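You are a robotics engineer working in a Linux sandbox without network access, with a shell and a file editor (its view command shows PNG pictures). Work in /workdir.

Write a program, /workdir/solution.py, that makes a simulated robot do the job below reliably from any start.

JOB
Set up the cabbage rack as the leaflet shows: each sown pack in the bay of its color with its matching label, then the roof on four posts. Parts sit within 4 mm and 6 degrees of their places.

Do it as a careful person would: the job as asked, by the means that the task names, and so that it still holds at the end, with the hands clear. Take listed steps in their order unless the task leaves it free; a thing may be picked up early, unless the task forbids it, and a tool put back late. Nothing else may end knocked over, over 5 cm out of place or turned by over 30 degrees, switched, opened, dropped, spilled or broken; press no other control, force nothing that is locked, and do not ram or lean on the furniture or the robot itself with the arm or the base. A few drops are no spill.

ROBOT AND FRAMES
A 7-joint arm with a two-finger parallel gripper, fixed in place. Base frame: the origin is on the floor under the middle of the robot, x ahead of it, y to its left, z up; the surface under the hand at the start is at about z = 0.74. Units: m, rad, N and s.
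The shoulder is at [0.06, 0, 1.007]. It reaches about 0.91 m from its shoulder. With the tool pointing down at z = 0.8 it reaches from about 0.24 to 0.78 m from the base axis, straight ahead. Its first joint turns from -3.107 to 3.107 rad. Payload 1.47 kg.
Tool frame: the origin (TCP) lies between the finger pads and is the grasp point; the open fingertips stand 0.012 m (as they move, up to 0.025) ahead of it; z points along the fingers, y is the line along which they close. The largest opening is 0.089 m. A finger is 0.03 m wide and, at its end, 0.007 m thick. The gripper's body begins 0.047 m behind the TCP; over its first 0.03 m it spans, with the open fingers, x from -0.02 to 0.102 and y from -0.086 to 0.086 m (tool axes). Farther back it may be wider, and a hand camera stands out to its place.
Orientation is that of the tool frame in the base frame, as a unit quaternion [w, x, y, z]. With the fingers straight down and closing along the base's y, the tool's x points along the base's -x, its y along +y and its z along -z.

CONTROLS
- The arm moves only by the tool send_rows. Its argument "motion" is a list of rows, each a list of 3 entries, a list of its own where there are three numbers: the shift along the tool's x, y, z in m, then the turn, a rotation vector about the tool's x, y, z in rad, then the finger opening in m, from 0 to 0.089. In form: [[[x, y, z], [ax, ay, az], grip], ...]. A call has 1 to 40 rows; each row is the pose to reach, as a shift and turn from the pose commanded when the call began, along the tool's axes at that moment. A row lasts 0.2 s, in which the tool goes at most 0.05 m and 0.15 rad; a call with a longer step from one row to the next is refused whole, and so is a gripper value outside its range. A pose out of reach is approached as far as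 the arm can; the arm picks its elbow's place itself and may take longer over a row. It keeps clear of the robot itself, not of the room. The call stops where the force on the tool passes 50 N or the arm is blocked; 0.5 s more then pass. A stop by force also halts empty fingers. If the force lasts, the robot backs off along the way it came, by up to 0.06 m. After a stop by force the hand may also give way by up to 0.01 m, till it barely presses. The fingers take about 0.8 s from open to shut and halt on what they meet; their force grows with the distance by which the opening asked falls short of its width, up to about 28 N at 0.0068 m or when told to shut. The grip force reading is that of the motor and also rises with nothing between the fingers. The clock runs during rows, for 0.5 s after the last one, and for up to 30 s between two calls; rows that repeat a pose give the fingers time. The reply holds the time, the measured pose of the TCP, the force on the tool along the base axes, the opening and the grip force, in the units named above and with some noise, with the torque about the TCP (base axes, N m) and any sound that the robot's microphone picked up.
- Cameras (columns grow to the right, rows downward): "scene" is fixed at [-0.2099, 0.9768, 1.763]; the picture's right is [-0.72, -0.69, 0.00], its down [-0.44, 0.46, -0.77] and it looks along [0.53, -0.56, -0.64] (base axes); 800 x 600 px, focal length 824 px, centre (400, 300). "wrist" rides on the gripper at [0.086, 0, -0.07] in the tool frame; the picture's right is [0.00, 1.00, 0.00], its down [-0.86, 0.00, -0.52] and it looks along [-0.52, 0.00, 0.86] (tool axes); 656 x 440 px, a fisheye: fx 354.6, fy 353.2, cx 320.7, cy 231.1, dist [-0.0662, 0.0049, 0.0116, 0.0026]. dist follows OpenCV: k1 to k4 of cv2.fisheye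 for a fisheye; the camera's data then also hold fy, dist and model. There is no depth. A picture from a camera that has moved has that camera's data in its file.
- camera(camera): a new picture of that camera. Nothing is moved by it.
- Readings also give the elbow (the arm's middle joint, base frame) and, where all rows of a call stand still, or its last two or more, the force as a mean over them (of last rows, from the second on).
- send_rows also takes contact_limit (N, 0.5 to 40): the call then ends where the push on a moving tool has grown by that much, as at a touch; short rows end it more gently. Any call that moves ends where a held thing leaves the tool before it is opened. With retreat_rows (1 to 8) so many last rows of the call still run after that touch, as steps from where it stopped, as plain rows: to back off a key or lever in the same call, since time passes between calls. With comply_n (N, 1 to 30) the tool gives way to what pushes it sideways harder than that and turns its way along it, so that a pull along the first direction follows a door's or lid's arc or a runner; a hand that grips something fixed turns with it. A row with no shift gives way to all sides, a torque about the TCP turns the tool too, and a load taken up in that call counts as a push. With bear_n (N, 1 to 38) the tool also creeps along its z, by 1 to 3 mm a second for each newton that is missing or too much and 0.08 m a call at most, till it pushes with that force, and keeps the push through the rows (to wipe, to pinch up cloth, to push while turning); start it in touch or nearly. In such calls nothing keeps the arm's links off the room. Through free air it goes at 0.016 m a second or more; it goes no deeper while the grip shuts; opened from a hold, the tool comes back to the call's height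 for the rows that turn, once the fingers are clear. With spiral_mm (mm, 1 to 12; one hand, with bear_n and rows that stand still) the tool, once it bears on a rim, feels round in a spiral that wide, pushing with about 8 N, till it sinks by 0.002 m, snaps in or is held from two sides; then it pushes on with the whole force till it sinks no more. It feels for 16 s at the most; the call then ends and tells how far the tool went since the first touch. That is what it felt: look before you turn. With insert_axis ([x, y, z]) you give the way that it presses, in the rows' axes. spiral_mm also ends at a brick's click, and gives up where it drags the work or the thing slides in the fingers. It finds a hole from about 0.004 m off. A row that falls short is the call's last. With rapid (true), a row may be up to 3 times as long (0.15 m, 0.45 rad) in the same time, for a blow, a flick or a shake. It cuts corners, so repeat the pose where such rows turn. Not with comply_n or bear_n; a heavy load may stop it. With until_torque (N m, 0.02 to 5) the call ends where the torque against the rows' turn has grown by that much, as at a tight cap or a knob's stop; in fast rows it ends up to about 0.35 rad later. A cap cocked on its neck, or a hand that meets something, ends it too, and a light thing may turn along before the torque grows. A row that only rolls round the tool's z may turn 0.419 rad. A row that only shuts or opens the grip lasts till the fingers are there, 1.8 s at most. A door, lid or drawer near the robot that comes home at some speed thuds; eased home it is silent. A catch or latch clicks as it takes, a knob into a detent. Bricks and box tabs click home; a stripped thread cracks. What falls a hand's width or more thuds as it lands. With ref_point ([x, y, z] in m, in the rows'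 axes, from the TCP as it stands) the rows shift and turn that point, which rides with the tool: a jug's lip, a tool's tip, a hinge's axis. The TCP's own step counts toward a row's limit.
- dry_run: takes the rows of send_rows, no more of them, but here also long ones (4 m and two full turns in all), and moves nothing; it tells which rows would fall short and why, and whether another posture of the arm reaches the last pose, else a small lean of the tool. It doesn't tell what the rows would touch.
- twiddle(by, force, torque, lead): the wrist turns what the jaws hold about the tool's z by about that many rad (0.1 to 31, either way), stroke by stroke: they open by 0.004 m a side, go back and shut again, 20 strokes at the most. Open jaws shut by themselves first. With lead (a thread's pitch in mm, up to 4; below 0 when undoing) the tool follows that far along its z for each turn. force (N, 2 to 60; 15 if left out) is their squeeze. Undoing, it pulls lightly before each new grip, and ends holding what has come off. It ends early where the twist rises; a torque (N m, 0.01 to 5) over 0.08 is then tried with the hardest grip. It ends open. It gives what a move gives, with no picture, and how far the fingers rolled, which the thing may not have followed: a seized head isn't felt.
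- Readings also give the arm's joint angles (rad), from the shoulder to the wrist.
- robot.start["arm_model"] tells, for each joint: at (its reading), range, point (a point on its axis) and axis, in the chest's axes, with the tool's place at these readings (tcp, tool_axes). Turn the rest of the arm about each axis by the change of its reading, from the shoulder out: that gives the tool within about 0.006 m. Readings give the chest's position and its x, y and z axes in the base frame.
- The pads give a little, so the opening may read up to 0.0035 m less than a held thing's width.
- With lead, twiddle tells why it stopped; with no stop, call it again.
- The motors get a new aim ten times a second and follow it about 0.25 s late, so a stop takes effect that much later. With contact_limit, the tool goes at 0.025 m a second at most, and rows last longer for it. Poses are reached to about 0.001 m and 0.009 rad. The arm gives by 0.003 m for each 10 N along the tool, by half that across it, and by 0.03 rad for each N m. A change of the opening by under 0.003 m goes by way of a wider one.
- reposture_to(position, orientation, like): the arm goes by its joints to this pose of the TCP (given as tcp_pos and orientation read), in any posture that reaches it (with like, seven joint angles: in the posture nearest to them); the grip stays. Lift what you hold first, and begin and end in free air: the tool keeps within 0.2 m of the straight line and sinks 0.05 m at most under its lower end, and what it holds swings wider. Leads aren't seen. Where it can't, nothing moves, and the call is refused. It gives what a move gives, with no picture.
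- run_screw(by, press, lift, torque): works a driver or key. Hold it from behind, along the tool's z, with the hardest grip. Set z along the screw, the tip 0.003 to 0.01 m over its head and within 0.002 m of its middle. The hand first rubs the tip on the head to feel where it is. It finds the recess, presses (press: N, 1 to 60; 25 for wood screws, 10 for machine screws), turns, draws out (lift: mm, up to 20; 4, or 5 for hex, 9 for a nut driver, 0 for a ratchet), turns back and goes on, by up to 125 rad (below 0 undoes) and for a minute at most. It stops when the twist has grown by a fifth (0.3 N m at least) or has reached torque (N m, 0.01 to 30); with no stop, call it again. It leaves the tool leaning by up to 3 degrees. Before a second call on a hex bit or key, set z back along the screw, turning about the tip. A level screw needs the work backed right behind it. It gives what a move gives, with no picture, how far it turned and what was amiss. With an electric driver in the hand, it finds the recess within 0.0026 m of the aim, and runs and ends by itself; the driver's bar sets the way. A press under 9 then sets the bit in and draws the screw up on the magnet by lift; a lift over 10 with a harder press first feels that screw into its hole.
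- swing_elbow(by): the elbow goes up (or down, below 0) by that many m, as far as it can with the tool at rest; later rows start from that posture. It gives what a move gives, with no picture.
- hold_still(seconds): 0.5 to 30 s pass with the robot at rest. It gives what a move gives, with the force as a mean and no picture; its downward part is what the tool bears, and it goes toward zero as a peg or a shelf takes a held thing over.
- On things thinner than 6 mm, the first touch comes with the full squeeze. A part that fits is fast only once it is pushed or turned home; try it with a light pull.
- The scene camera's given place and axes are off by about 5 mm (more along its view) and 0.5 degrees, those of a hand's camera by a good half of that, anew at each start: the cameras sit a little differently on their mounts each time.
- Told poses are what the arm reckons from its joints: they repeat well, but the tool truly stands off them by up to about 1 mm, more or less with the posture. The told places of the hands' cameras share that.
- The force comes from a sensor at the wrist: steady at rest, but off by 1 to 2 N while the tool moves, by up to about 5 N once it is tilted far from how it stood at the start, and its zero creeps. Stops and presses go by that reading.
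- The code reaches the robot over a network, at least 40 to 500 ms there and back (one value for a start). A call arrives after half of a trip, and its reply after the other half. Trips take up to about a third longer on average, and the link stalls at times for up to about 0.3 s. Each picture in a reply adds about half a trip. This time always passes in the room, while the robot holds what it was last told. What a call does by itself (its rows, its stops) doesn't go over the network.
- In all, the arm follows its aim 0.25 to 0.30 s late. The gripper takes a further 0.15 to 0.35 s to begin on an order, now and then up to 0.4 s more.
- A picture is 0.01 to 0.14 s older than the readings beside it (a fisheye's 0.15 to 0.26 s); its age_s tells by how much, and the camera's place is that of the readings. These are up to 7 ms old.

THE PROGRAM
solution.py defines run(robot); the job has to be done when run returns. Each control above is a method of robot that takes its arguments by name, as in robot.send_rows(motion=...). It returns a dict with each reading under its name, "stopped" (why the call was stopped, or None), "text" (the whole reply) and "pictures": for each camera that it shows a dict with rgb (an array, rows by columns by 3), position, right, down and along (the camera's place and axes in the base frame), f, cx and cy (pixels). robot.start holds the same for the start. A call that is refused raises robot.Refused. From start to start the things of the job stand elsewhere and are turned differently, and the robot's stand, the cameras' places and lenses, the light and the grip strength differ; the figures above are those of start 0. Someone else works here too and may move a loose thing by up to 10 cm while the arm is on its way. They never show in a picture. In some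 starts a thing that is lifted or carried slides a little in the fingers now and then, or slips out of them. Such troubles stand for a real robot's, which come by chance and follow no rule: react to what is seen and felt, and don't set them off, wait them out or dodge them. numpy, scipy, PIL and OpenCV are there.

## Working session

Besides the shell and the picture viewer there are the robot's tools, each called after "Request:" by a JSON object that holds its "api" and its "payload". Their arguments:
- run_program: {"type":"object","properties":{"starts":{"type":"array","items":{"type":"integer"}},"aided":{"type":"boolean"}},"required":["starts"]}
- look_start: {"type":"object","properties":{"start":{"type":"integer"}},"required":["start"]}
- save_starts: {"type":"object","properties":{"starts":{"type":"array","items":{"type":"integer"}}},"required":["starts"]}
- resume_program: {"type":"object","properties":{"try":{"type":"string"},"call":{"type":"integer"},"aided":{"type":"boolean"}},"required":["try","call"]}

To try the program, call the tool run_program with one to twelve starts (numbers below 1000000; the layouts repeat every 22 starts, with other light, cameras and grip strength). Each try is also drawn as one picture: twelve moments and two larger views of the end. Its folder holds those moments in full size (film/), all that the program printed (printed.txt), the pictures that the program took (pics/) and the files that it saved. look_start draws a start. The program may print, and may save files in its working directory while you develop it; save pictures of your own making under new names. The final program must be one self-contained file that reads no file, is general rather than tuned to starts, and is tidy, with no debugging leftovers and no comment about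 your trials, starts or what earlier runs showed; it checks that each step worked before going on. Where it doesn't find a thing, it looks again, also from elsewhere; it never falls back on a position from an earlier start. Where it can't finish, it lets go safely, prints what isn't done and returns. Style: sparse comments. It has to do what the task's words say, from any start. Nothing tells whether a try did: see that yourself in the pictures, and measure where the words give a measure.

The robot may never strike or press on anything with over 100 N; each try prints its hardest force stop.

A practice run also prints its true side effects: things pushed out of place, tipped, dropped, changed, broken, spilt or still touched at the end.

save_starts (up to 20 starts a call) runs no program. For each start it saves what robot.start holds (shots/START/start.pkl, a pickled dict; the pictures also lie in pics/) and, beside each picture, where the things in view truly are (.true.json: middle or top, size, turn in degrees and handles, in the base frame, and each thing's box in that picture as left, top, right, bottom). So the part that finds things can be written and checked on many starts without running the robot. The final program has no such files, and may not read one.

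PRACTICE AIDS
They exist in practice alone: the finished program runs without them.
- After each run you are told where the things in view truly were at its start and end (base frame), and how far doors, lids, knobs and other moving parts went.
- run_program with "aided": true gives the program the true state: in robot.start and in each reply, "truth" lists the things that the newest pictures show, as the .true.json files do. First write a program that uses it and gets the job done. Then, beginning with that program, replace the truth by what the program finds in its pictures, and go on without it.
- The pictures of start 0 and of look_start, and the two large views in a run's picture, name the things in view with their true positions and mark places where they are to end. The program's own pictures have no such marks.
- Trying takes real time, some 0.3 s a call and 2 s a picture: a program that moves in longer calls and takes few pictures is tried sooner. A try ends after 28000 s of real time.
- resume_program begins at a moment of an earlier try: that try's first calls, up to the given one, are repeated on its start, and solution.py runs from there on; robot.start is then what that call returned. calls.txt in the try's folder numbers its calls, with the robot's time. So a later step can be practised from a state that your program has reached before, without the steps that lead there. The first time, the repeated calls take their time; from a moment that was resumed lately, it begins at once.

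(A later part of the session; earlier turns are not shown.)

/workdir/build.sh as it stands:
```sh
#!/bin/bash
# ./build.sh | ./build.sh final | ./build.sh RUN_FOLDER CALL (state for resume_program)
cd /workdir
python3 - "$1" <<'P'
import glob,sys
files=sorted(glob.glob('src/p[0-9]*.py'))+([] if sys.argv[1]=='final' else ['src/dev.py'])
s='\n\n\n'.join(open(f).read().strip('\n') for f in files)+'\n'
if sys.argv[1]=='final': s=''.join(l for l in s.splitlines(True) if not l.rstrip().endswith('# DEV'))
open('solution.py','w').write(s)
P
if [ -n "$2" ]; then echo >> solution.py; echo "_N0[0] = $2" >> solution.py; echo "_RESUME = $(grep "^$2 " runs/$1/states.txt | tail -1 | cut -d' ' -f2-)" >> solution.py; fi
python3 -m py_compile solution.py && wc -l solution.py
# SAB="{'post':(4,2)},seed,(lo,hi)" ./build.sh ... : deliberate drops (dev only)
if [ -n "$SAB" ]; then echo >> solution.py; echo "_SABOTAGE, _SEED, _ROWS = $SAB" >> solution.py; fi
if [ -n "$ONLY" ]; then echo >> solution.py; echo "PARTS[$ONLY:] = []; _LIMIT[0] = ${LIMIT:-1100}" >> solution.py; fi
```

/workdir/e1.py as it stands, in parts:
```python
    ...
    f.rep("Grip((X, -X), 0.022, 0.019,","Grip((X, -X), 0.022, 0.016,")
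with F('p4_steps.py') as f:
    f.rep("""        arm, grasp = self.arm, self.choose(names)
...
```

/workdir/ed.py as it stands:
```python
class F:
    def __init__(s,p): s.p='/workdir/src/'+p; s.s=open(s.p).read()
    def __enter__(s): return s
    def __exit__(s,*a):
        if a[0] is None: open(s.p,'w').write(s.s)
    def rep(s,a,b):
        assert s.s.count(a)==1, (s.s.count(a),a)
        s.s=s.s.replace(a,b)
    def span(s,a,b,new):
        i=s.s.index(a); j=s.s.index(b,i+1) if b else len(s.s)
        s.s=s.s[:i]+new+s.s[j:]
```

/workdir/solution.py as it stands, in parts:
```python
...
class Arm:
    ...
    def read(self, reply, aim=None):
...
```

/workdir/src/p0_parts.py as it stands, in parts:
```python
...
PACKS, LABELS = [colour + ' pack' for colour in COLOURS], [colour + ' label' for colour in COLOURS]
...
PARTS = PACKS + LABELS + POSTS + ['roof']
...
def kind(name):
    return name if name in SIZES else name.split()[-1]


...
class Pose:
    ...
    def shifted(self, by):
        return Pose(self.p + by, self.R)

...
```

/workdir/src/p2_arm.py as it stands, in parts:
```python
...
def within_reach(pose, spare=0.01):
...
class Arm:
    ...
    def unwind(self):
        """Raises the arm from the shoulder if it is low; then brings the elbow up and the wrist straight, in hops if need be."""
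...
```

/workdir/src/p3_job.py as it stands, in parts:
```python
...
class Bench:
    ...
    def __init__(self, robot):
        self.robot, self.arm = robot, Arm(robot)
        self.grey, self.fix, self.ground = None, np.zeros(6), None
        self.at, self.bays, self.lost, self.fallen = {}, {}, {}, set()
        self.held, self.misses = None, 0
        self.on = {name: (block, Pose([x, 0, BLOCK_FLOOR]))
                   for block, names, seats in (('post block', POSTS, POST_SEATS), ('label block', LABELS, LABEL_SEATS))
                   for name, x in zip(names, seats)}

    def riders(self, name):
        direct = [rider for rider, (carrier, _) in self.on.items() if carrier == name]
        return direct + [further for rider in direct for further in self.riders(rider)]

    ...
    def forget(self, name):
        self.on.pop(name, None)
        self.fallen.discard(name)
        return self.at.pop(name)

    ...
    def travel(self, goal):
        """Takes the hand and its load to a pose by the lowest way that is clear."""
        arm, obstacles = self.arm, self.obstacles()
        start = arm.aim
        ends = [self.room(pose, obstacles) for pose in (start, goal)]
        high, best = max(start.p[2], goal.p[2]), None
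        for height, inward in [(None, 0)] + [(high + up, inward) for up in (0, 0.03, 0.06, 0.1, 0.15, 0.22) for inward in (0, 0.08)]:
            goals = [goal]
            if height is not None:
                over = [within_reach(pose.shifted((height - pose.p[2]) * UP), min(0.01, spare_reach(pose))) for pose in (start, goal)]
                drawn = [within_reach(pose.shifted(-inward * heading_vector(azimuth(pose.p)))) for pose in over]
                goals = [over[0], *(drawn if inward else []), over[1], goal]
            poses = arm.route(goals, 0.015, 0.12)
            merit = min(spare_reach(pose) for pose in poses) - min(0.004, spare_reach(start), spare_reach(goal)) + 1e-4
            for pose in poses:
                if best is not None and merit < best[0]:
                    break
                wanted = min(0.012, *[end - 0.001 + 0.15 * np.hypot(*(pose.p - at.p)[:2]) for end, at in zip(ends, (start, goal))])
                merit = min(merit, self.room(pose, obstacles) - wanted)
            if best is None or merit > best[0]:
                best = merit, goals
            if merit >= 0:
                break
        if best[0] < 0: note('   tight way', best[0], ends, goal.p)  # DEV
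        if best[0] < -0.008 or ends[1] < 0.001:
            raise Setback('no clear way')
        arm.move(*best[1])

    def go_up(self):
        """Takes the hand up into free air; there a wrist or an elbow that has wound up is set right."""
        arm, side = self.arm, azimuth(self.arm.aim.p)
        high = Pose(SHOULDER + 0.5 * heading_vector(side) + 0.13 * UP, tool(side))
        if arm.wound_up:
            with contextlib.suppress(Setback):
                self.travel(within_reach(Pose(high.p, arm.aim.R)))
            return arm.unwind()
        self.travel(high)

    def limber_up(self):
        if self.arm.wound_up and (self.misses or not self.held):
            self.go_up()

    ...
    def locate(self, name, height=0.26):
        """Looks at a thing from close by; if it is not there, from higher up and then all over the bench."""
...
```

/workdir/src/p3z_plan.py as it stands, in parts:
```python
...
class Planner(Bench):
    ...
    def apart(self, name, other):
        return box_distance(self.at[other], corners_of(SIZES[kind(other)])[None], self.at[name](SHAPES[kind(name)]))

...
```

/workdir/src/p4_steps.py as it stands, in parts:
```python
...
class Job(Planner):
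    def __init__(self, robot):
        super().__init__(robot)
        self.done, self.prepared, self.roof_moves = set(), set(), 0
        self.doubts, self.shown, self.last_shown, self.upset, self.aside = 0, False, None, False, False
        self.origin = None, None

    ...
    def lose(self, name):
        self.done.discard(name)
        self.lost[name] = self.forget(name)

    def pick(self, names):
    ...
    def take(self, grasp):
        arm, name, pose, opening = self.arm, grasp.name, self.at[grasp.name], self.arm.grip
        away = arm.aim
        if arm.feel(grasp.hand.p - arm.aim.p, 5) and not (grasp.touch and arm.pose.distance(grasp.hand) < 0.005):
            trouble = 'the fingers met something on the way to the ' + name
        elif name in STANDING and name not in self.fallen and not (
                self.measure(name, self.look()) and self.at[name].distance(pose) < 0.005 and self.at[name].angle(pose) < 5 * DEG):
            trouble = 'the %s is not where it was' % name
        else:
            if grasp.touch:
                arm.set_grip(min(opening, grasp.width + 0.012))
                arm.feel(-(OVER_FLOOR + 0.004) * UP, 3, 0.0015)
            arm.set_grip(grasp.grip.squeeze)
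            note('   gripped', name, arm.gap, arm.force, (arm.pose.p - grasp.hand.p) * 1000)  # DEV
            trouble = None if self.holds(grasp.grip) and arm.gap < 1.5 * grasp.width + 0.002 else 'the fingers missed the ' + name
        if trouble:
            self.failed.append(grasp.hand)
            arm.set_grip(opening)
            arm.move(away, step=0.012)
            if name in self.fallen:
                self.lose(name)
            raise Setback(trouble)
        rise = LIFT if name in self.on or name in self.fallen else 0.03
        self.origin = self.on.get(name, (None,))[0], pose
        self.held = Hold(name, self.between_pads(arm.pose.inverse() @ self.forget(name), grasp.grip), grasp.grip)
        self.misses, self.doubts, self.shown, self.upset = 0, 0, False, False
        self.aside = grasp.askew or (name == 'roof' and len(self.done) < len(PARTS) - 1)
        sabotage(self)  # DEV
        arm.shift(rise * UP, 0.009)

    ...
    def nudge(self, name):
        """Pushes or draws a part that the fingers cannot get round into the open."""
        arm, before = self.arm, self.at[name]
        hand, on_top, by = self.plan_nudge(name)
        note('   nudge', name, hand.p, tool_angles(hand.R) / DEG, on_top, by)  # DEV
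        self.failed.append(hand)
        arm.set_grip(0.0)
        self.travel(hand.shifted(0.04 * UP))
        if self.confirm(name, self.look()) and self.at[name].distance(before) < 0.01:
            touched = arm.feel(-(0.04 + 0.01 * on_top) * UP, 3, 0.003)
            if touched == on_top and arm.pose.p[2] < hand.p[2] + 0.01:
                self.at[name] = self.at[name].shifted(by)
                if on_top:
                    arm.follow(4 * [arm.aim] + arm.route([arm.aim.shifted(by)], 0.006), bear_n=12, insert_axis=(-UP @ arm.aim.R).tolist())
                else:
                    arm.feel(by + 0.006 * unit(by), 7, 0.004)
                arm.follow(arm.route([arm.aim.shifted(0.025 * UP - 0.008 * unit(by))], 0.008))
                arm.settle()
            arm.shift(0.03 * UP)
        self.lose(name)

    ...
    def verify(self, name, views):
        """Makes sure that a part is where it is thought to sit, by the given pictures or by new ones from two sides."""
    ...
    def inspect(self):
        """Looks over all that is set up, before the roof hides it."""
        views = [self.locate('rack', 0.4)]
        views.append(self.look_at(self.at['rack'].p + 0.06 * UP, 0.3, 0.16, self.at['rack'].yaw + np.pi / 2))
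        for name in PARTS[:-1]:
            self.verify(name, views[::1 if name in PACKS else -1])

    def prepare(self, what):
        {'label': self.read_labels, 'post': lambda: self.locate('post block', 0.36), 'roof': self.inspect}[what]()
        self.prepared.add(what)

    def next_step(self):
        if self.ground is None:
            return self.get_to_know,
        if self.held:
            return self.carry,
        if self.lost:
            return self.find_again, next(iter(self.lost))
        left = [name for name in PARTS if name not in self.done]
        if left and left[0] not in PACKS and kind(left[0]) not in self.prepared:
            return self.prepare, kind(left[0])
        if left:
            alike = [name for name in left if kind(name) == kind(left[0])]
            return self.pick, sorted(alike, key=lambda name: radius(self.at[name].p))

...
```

```bash
cd /workdir
cat > e.py <<'E'
from ed import F
with F('p3_job.py') as f:
    f.rep("self.held, self.misses = None, 0\n", "self.held, self.misses, self.stuck = None, 0, False\n")
    f.rep("for inward in (0, 0.08)]:", "for inward in (0, 0.08, -0.1)]:")
    f.rep("""        if best[0] < -0.008 or ends[1] < 0.001:
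""", """        self.stuck = best[0] < -0.008
        if self.stuck or ends[1] < 0.001:
""")
    f.rep('''"""Takes the hand up into free air; there a wrist or an elbow that has wound up is set right."""''',
          '''"""Takes the hand up into free air; there an arm that has wound up or found no way on is set right."""''')
    f.rep("""        if arm.wound_up:
            with contextlib.suppress(Setback):
                self.travel(within_reach(Pose(high.p, arm.aim.R)))
            return arm.unwind()
""", """        if arm.wound_up or self.stuck:
            with contextlib.suppress(Setback):
                self.travel(within_reach(Pose(high.p, arm.aim.R)))
            self.stuck = False
            return arm.unwind()
""")
    f.rep("if self.arm.wound_up and (self.misses or not self.held):", "if (self.arm.wound_up or self.stuck) and (self.misses or not self.held):")
with F('p4_steps.py') as f:
    f.rep("""        self.done.discard(name)
        self.lost[name] = self.forget(name)
""", """        for part in [name] + self.riders(name):
            self.done.discard(part)
            self.lost[part] = self.forget(part)
""")
    f.rep("self.done, self.prepared, self.roof_moves = set(), set(), 0", "self.done, self.prepared, self.roof_moves = set(), {'pack'}, 0")
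    f.rep("""                self.at[name] = self.at[name].shifted(by)
""", """                if self.apart(name, 'rack') < 0.02 and name != 'roof':
                    self.prepared.discard('pack')
                self.at[name] = self.at[name].shifted(by)
""")
    f.rep('''"""Looks over all that is set up, before the roof hides it."""''', '''"""Looks over all that is set up: before the roof hides it, and after pushing something about in the rack."""''')
    f.rep("""        for name in PARTS[:-1]:
            self.verify(name, views[::1 if name in PACKS else -1])
""", """        for name in filter(self.done.__contains__, PARTS[:-1]):
            self.verify(name, views[::1 if name in PACKS else -1])
""")
    f.rep("""{'label': self.read_labels, 'post': lambda: self.locate('post block', 0.36), 'roof': self.inspect}[what]()""",
          """{'label': self.read_labels, 'post': lambda: self.locate('post block', 0.36)}.get(what, self.inspect)()""")
    f.rep("""        if left and left[0] not in PACKS and kind(left[0]) not in self.prepared:
            return self.prepare, kind(left[0])
""", """        for what in ('pack', kind(left[0])) if left else ():
            if what not in self.prepared:
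                return self.prepare, what
""")
E
python e.py; cat src/dev.py | head -100
```

```text
import pickle, traceback, time
_LOG, _TRUTH, _NOTES, _T = [], [], [], [0]
def _fmt(v):
    if isinstance(v, np.ndarray): return '[' + ' '.join(('%.3f' if np.abs(v).max(initial=0) < 1.2 and len(v) == 3 and abs(v[2]) > .7 and False else '%.3g') % x for x in np.round(v, 4).ravel()) + ']'
    if isinstance(v, (float, np.floating)): return '%.3g' % v
    if isinstance(v, list) and v and isinstance(v[0], float): return _fmt(np.array(v))
    return str(v)[:220]
def note(*a):
    _NOTES.append('%d %.0fs ' % (len(_LOG) + _N0[0], _T[0]) + ' '.join(_fmt(v) for v in a))
def off_truth(name, pose):
    full, h = {'rack': ('rack base', .02), 'roof': ('rack roof', .017), 'post': ('roof post', .103), 'post block': ('post block', .02), 'label block': ('label block', .018),
               'pack': (colour_of(name) + ' cell pack', .029), 'label': (colour_of(name) + ' stake label', .05)}[kind(name)]
    c = pose([0, 0, h]); T = [t for t in _TRUTH if t['name'] == full]
    if not T: return ''
    t = min(T, key=lambda t: np.linalg.norm(c - t['centre']))
    return 'T[%.1f %.1f %.1f y%.1f t%d]' % (*((c - t['centre']) * 1000), wrap(2 * (pose.yaw - t['yaw'] * DEG)) / 2 / DEG, t['tilt']) + ('' if abs(pose.tilt / DEG - t['tilt']) < 1.5 else '!tilt%.0f' % (pose.tilt / DEG))
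_STATES, _RESUME = [], None
def _src(v):
    if isinstance(v, Pose): return 'Pose(%s, %s)' % (_src(v.p), _src(v.R))
    if isinstance(v, np.ndarray): return 'np.array(%r, "%s")' % (v.tolist(), v.dtype)
    if hasattr(v, '_fields'): return type(v).__name__ + '(' + ', '.join(map(_src, v)) + ')'
    if isinstance(v, dict): return '{' + ', '.join(_src(k) + ': ' + _src(x) for k, x in v.items()) + '}'
    if isinstance(v, (list, tuple, set)): return type(v).__name__ + '([' + ', '.join(map(_src, v)) + '])'
    return repr(v.item() if isinstance(v, np.generic) else v)
def checkpoint(job, *what):
    note('STEP', *what)
    _STATES.append('%d %s' % (len(_LOG) + _N0[0], _src([{k: v for k, v in o.__dict__.items() if k not in ('robot', 'arm')} for o in (job, job.arm)])))
def restore(job):
    if _RESUME: job.__dict__.update(_RESUME[0]); job.arm.__dict__.update(_RESUME[1])
_N0 = [0]
_DROPS = {}
_ARMED = []
def sabotage(job):
    # _DROPS: {kind or name: [rows after the lift begins, or None], ...}, one entry for each first lift
    name = job.held.name; plan = _DROPS.get(kind(name), []); _ARMED.clear()
    if name not in _DROPS.setdefault('seen', []) and plan:
        _DROPS['seen'].append(name); k = plan.pop(0)
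        if k is not None: _ARMED[:] = [k, job.arm.gap + .012]
def _plan_drops(robot):
    if not _SABOTAGE: return
    rng = np.random.default_rng(int(robot.start['pictures']['wrist']['rgb'].astype(int).sum()) + _SEED if 'wrist' in robot.start.get('pictures', {}) else _SEED)
    for what, (of, count) in _SABOTAGE.items():
        plan = [None] * of
        for k in rng.choice(of, int(count + rng.random()), replace=False): plan[k] = int(rng.integers(*_ROWS))
        _DROPS[what] = plan
    note('DROPS', _DROPS)
_SABOTAGE, _SEED, _ROWS = {}, 0, (5, 26)
class _Spy:
    def __init__(s, robot): s._r = robot; s.start = robot.start; s.Refused = robot.Refused
    def __getattr__(s, name):
        f = getattr(s._r, name)
        def call(**kw):
            if time.time() - _LIMIT[2] > _LIMIT[0] or len(_LOG) > _LIMIT[1]: _late()
            if _ARMED and name == 'send_rows':
                rows = kw['motion']; k = _ARMED[0]; _ARMED[0] -= len(rows)
                if 'contact_limit' in kw: _ARMED.clear()
                elif k < len(rows):
                    wide = _ARMED[1]; _ARMED.clear(); note('SABOTAGE row', k, 'of', len(rows))
                    call(motion=rows[:max(k - 1, 0)] + [[r[0], r[1], wide] for r in rows[max(k - 1, 0):k + 3]])
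                    r = call(motion=3 * [[[0, 0, 0], [0, 0, 0], rows[0][2]]]); return {**r, 'stopped': 'sabotage'}
            r = f(**kw); c = dict(r); _T[0] = r.get('t', _T[0])
            if r.get('truth'): _TRUTH[:] = r['truth'] if isinstance(r['truth'], list) else r['truth']['things']
            c['pictures'] = {k: {**p, 'rgb': cv2.imencode('.png', p['rgb'])[1]} for k, p in r.get('pictures', {}).items()}
            _LOG.append((name, kw, c))
            if any('sound' in k or 'heard' in k for k in r): note('   SOUND', [v for k, v in r.items() if 'sound' in k or 'heard' in k])
            return r
        return call
_run = run
class _Late(BaseException): pass
_LIMIT = [2300, 900]; PATIENCE = 30
def _late(*a): raise _Late('out of time')
def run(robot):
    t0 = time.process_time(); _LIMIT.append(time.time())
    try:
        import signal; signal.signal(signal.SIGALRM, _late); signal.alarm(_LIMIT[0] + 60)
    except Exception as e: note('no alarm', e)
    try:
        _plan_drops(robot); _run(_Spy(robot))
    except (Exception, _Late) as e:
        _LIMIT[:2] = 1e9, 1e9
        note('CRASH', repr(e), [(f.name, f.lineno) for f in traceback.extract_tb(e.__traceback__)][3:]); print('CRASH', repr(e)); open('crash.txt', 'w').write(traceback.format_exc())
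        _Spy(robot).camera(camera='wrist'); _Spy(robot).camera(camera='scene')
    finally:
        try: signal.alarm(0)
        except Exception: pass
        import resource; note('rss', resource.getrusage(0).ru_maxrss // 1024, 'real', time.time() - _LIMIT[2])
        note('cpu', time.process_time() - t0)
        pickle.dump((robot.start, _LOG), open('log.pkl', 'wb')); open('states.txt', 'w').write('\n'.join(_STATES)); open('notes.txt', 'w').write('\n'.join(_NOTES) + '\n')
```

```bash
cd /workdir && cat > e.py <<'E'
from ed import F
with F('p4_steps.py') as f:
    f.rep("self.done, self.prepared, self.roof_moves = set(), {'pack'}, 0", "self.done, self.prepared, self.roof_moves, self.shaken = set(), set(), 0, False")
    f.rep("""                if self.apart(name, 'rack') < 0.02 and name != 'roof':
                    self.prepared.discard('pack')
""", """                self.shaken |= name != 'roof' and self.apart(name, 'rack') < 0.02
""")
    f.rep("""        views = [self.locate('rack', 0.4)]
""", """        self.shaken = False
        views = [self.locate('rack', 0.4)]
""")
    f.rep("""{'label': self.read_labels, 'post': lambda: self.locate('post block', 0.36)}.get(what, self.inspect)()""",
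    """{'label': self.read_labels, 'post': lambda: self.locate('post block', 0.36), 'roof': self.inspect}[what]()""")
    f.rep("""        for what in ('pack', kind(left[0])) if left else ():
            if what not in self.prepared:
                return self.prepare, what
""", """        if left and self.shaken and not self.fallen:
            return self.inspect,
        if left and left[0] not in PACKS and kind(left[0]) not in self.prepared:
            return self.prepare, kind(left[0])
""")
    f.rep("""        for name in filter(self.done.__contains__, PARTS[:-1]):
            self.verify(name, views[::1 if name in PACKS else -1])
""", """        for name in PARTS[:-1]:
            if name in self.done:
                self.verify(name, views[::1 if name in PACKS else -1])
""")
E
python e.py; grep -n 'STEP' runs/042_start163/notes.txt | tail -3; ./build.sh 042_start163 178 && grep -c . solution.py
```

```text
107:173 348s STEP carry
112:178 356s STEP find_again green label
119:186 371s STEP find_again green label
2257 solution.py
1901
```

Request:
{"api": "resume_program", "payload": {"try": "042_start163", "call": 178, "aided": true}}

```text
start 163: the program ran to its end; ended at 758 s after 204 calls; force stops 0; side effects: none; picture: runs/043_start163/film.png
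truly, at the start (base frame, m): rack base middle [0.545, 0.163, 0.76], turned -93.0 degrees; green cell pack middle [0.475, 0.465, 0.769], turned -87.0 degrees; green stake label middle [0.324, -0.164, 0.796], turned -87.0 degrees; red cell pack middle [0.395, 0.398, 0.769], turned -87.0 degrees; red stake label middle [0.319, -0.068, 0.796], turned -87.0 degrees; yellow cell pack middle [0.57, 0.582, 0.769], turned 110.0 degrees; yellow stake label middle [0.325, -0.196, 0.796], turned -87.0 degrees; blue cell pack middle [0.603, 0.402, 0.769], turned -88.0 degrees; blue stake label middle [0.318, -0.1, 0.796], turned -87.0 degrees; purple cell pack middle [0.383, 0.61, 0.769], turned -13.0 degrees; purple stake label middle [0.319, -0.132, 0.796], turned -87.0 degrees; roof post middle [0.649, -0.116, 0.849], turned -118.0 degrees; roof post middle [0.627, -0.159, 0.849], turned -118.0 degrees; roof post middle [0.604, -0.201, 0.849], turned -118.0 degrees; roof post middle [0.582, -0.243, 0.849], turned -118.0 degrees; rack roof middle [0.362, 0.169, 0.757], turned -86.0 degrees
truly, at the end (base frame, m): rack base middle [0.545, 0.163, 0.76], turned -93.0 degrees; green cell pack middle [0.553, 0.278, 0.779], turned -94.0 degrees; red cell pack middle [0.548, 0.221, 0.779], turned -94.0 degrees; yellow cell pack middle [0.546, 0.163, 0.779], turned -93.0 degrees; blue cell pack middle [0.544, 0.104, 0.779], turned -93.0 degrees; purple cell pack middle [0.538, 0.048, 0.779], turned -94.0 degrees; purple stake label middle [0.581, 0.045, 0.822], turned -94.0 degrees; roof post middle [0.484, 0.01, 0.853], turned -108.0 degrees; roof post middle [0.503, 0.321, 0.853], turned -78.0 degrees; roof post middle [0.588, 0.004, 0.853], turned -124.0 degrees; roof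 post middle [0.607, 0.316, 0.853], turned -94.0 degrees; rack roof middle [0.546, 0.162, 0.952], turned -93.0 degrees; leaflet middle [0.823, 0.132, 0.873], turned -89.0 degrees
The cabbage rack is set up.
```

```bash
cd /workdir && ./build.sh 042_start158 366 && sed -i 's/    if _RESUME: job.__dict__.update(_RESUME\[0\]); /    if _RESUME: job.shaken = True; job.__dict__.update(_RESUME[0]); /' solution.py && grep -c 'job.shaken = True' solution.py
```

```text
2257 solution.py
1
```

Request:
{"api": "resume_program", "payload": {"try": "042_start158", "call": 366, "aided": true}}

```text
start 158: the program ran to its end; ended at 1635 s after 460 calls; force stops 0; side effects: none; picture: runs/044_start158/film.png
truly, at the start (base frame, m): rack base middle [0.598, 0.078, 0.76], turned -98.0 degrees; green cell pack middle [0.624, 0.445, 0.769], turned -84.0 degrees; green stake label middle [0.388, -0.211, 0.796], turned -87.0 degrees; red cell pack middle [0.38, 0.362, 0.769], turned -117.0 degrees; red stake label middle [0.382, -0.115, 0.796], turned -87.0 degrees; yellow cell pack middle [0.677, 0.532, 0.769], turned -95.0 degrees; yellow stake label middle [0.389, -0.243, 0.796], turned -87.0 degrees; blue cell pack middle [0.667, 0.338, 0.769], turned -54.0 degrees; blue stake label middle [0.382, -0.148, 0.796], turned -87.0 degrees; purple cell pack middle [0.439, 0.567, 0.769], turned 100.0 degrees; purple stake label middle [0.383, -0.18, 0.796], turned -87.0 degrees; roof post middle [0.596, -0.199, 0.849], turned -83.0 degrees; roof post middle [0.603, -0.247, 0.849], turned -83.0 degrees; roof post middle [0.609, -0.294, 0.849], turned -83.0 degrees; roof post middle [0.615, -0.342, 0.849], turned -83.0 degrees; rack roof middle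 [0.406, 0.11, 0.757], turned -90.0 degrees
truly, at the end (base frame, m): rack base middle [0.598, 0.078, 0.76], turned -98.0 degrees; green cell pack middle [0.617, 0.195, 0.779], turned -98.0 degrees; red cell pack middle [0.607, 0.136, 0.779], turned -100.0 degrees; yellow cell pack middle [0.599, 0.08, 0.779], turned -98.0 degrees; blue cell pack middle [0.59, 0.022, 0.779], turned -99.0 degrees; purple cell pack middle [0.58, -0.037, 0.779], turned -98.0 degrees; purple stake label middle [0.624, -0.043, 0.822], turned 82.0 degrees; roof post middle [0.672, 0.225, 0.853], turned -38.0 degrees; roof post middle [0.627, -0.083, 0.853], turned -69.0 degrees; roof post middle [0.569, 0.24, 0.853], turned -39.0 degrees; roof post middle [0.524, -0.069, 0.853], turned -54.0 degrees; rack roof middle [0.599, 0.078, 0.952], turned -98.0 degrees
The cabbage rack is set up.
```

```bash
cd /workdir; grep -E 'STEP (pick|find|inspect|prep)|SETBACK|nudge|CRASH|plan ' runs/044_start158/notes.txt | cut -c1-130 | head -70; cp -r src old/src_044
```

```text
366 0s STEP find_again purple label
375 756s STEP pick ['green label', 'yellow label', 'purple label']
375 756s    nudge purple label [0.682 -0.0457 0.767] [-4.2 -0 0] True [0.0225 -0.039 0]
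383 776s STEP find_again purple label
392 789s STEP pick ['green label', 'yellow label', 'purple label']
392 789s    plan purple label 1 0.004 [-0 31.8 52.3] [95.9 12 -0] 0.022 True
409 825s STEP pick ['green label', 'yellow label', 'purple label']
409 825s    plan purple label 0 0.004 [-0 33.7 86.9] [-140 32 0] 0.022 True
419 849s SETBACK the arm was stopped on its way
422 852s STEP find_again purple label
433 873s STEP pick ['green label', 'yellow label', 'purple label']
433 873s    nudge purple label [0.44 -0.247 0.766] [-93.4 0 -15] True [0.045 0 0]
441 894s STEP find_again purple label
450 908s STEP pick ['green label', 'yellow label', 'purple label']
450 908s    plan purple label 0 0.004 [-0 33.6 94.1] [93.3 -28 -0] 0.022 True
474 963s STEP inspect
482 974s STEP find_again blue pack
491 985s STEP find_again blue label
495 993s STEP pick ['blue pack']
495 993s    plan blue pack 2 0.004 [8.63 16.8 29] [117 3.77 -23.7] 0.058 False
513 1033s STEP pick ['blue pack']
513 1033s    plan blue pack 1 0.004 [0 -30.5 50.3] [-120 -20 0] 0.042 False
522 1056s SETBACK the arm was stopped on its way
525 1058s STEP find_again blue pack
534 1074s STEP pick ['blue pack']
536 1081s    plan blue pack 2 0.004 [14 24.9 30.3] [85.2 27.8 -1.64] 0.0615 False
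552 1109s STEP pick ['blue pack']
552 1109s    plan blue pack 1 0.004 [-0 30.9 49.6] [23.7 -16 -0] 0.042 False
568 1144s STEP pick ['blue pack']
570 1150s    plan blue pack 0 0.004 [0 -0 56.8] [145 -0 -0] 0.042 False
589 1185s STEP pick ['green label', 'yellow label']
589 1185s    plan green label 0 0.004 [0 0 75] [-87.2 0 -0] 0.002 False
607 1222s STEP pick ['yellow label']
607 1222s    plan yellow label 0 0.004 [0 0 93] [2.84 -0 -0] 0.022 False
625 1257s STEP prepare post
627 1261s STEP pick ['first post', 'second post', 'third post', 'fourth post']
627 1261s    plan first post 0 0.004 [-1.79 -3.1 164] [-22.6 16 0] 0.016 False
647 1300s STEP pick ['second post', 'third post', 'fourth post']
647 1300s    plan second post 0 0.004 [-1.79 -3.1 164] [-22.6 16 0] 0.016 False
666 1335s STEP pick ['third post', 'fourth post']
666 1335s    plan third post 0 0.004 [-1.79 -3.1 164] [-22.5 16 0] 0.016 False
686 1376s STEP pick ['fourth post']
686 1376s    plan fourth post 0 0.004 [-2.53 -2.53 164] [-37.4 16 0] 0.016 False
705 1413s STEP prepare roof
713 1423s STEP find_again blue label
724 1439s STEP pick ['blue label']
724 1439s    nudge blue label [0.624 0.278 0.767] [-35.1 56 -15] True [-0.0225 0.039 0]
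732 1462s STEP find_again blue label
741 1480s STEP pick ['blue label']
741 1480s    plan blue label 1 0.002 [0 33.7 18.1] [-11.3 32 -0] 0.022 True
750 1502s SETBACK the arm was stopped on its way
753 1505s STEP find_again blue label
762 1519s STEP pick ['blue label']
764 1526s    plan blue label 1 0.004 [0 33 75.6] [-44.5 20 -0] 0.022 True
781 1555s STEP pick ['blue label']
781 1555s    plan blue label 0 0.004 [0 33.7 86.9] [-19.4 -32 0] 0.022 True
803 1597s STEP inspect
807 1603s STEP pick ['roof']
807 1603s    plan roof 0 0.004 [0 -0 39.5] [0.344 -0 0] 0.02 False
```

View /workdir/runs/044_start158/film.png

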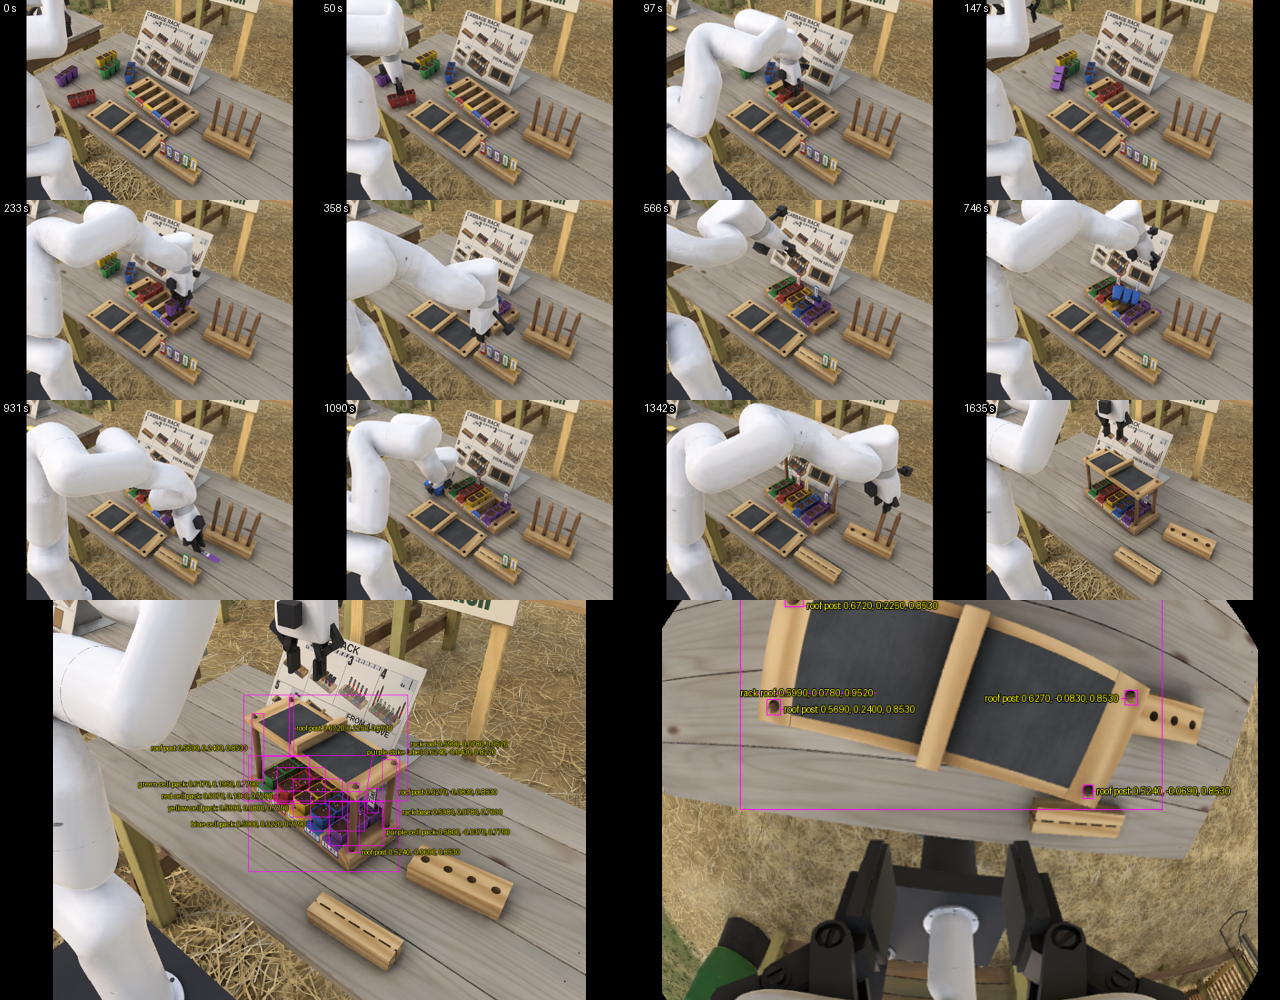

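```bash
cd /workdir && grep -B4 -A2 'SETBACK' runs/044_start158/notes.txt | cut -c1-230
```

```text
413 837s    confirm purple label 0.78 [-1.31 -0.195 0] T[0.9 0.4 -0.0 y0.2 t90]
417 844s    gripped purple label 0.022 [0.1 0.5 0.3] [0.175 0.778 -4.98]
418 847s STEP carry
419 849s    STOP stopped in row 11: the held thing left the tool; the commanded pose is now the measured one [0.447 -0.107 0.923] [0.47 -0.0652 0.921] [0.7 -1.5 1.6] 0.0156 [-0.049 0.012 -0.075 2.15 -0.279 1.25 2.44]
419 849s SETBACK the arm was stopped on its way
420 850s LOST purple label [0.386 -0.158 0.876]
422 852s    measure post block 0 0.991 0.9 [-1.47 -0.0142 -0.0001] -0.0263 
--
520 1052s STEP carry
521 1052s    held blue pack 0.701 0.883 [2.13 -0.0684 -0.485] [0.129 -2.41 0.139] T[2.0 1.2 -0.2 y0.5 t83]
521 1052s    free place 1 0.03 True 60 [0.504 0.373 0.74]
522 1056s    STOP stopped in row 13: the held thing left the tool; the commanded pose is now the measured one [0.521 0.326 0.877] [0.513 0.339 0.877] [0.8 0.5 0.3] 0 [0.04 0.494 0.675 1.77 -0.361 1 2.14]
522 1056s SETBACK the arm was stopped on its way
523 1057s LOST blue pack [0.51 0.355 0.827]
525 1058s STEP find_again blue pack
--
749 1499s STEP carry
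749 1499s    free place 1 0.03 True 120 [0.551 0.356 0.741]
750 1502s    SOUND ['thud']
750 1502s    STOP stopped in row 11: the held thing left the tool; the commanded pose is now the measured one [0.57 0.32 0.915] [0.534 0.362 0.856] [0.8 0.1 0.2] 0.016 [0.175 0.536 0.494 1.53 -0.26 1.14 0.798]
750 1502s SETBACK the arm was stopped on its way
751 1504s LOST blue label [0.539 0.323 0.9]
753 1505s STEP find_again blue label
```

```bash
cd /workdir && cat > e.py <<'E'
from ed import F
with F('p4_steps.py') as f:
    f.rep("""        self.origin = self.on.get(name, (None,))[0], pose
""", """        self.origin = self.on.get(name, (None,))[0], pose
        self.shaken |= bool(self.riders(name))
""")
    f.rep('''"""Looks over all that is set up: before the roof hides it, and after pushing something about in the rack."""''',
          '''"""Looks over all that is set up: before the roof hides it, and when it may have been disturbed."""''')
E
python e.py; ./build.sh final; grep -cE 'note\(|DEV|truth|sabotage' solution.py; python -c "import ast;ast.parse(open('solution.py').read())"; python -m pyflakes solution.py 2>&1 | head
```

```text
2136 solution.py
0
python3.13: No module named pyflakes
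```

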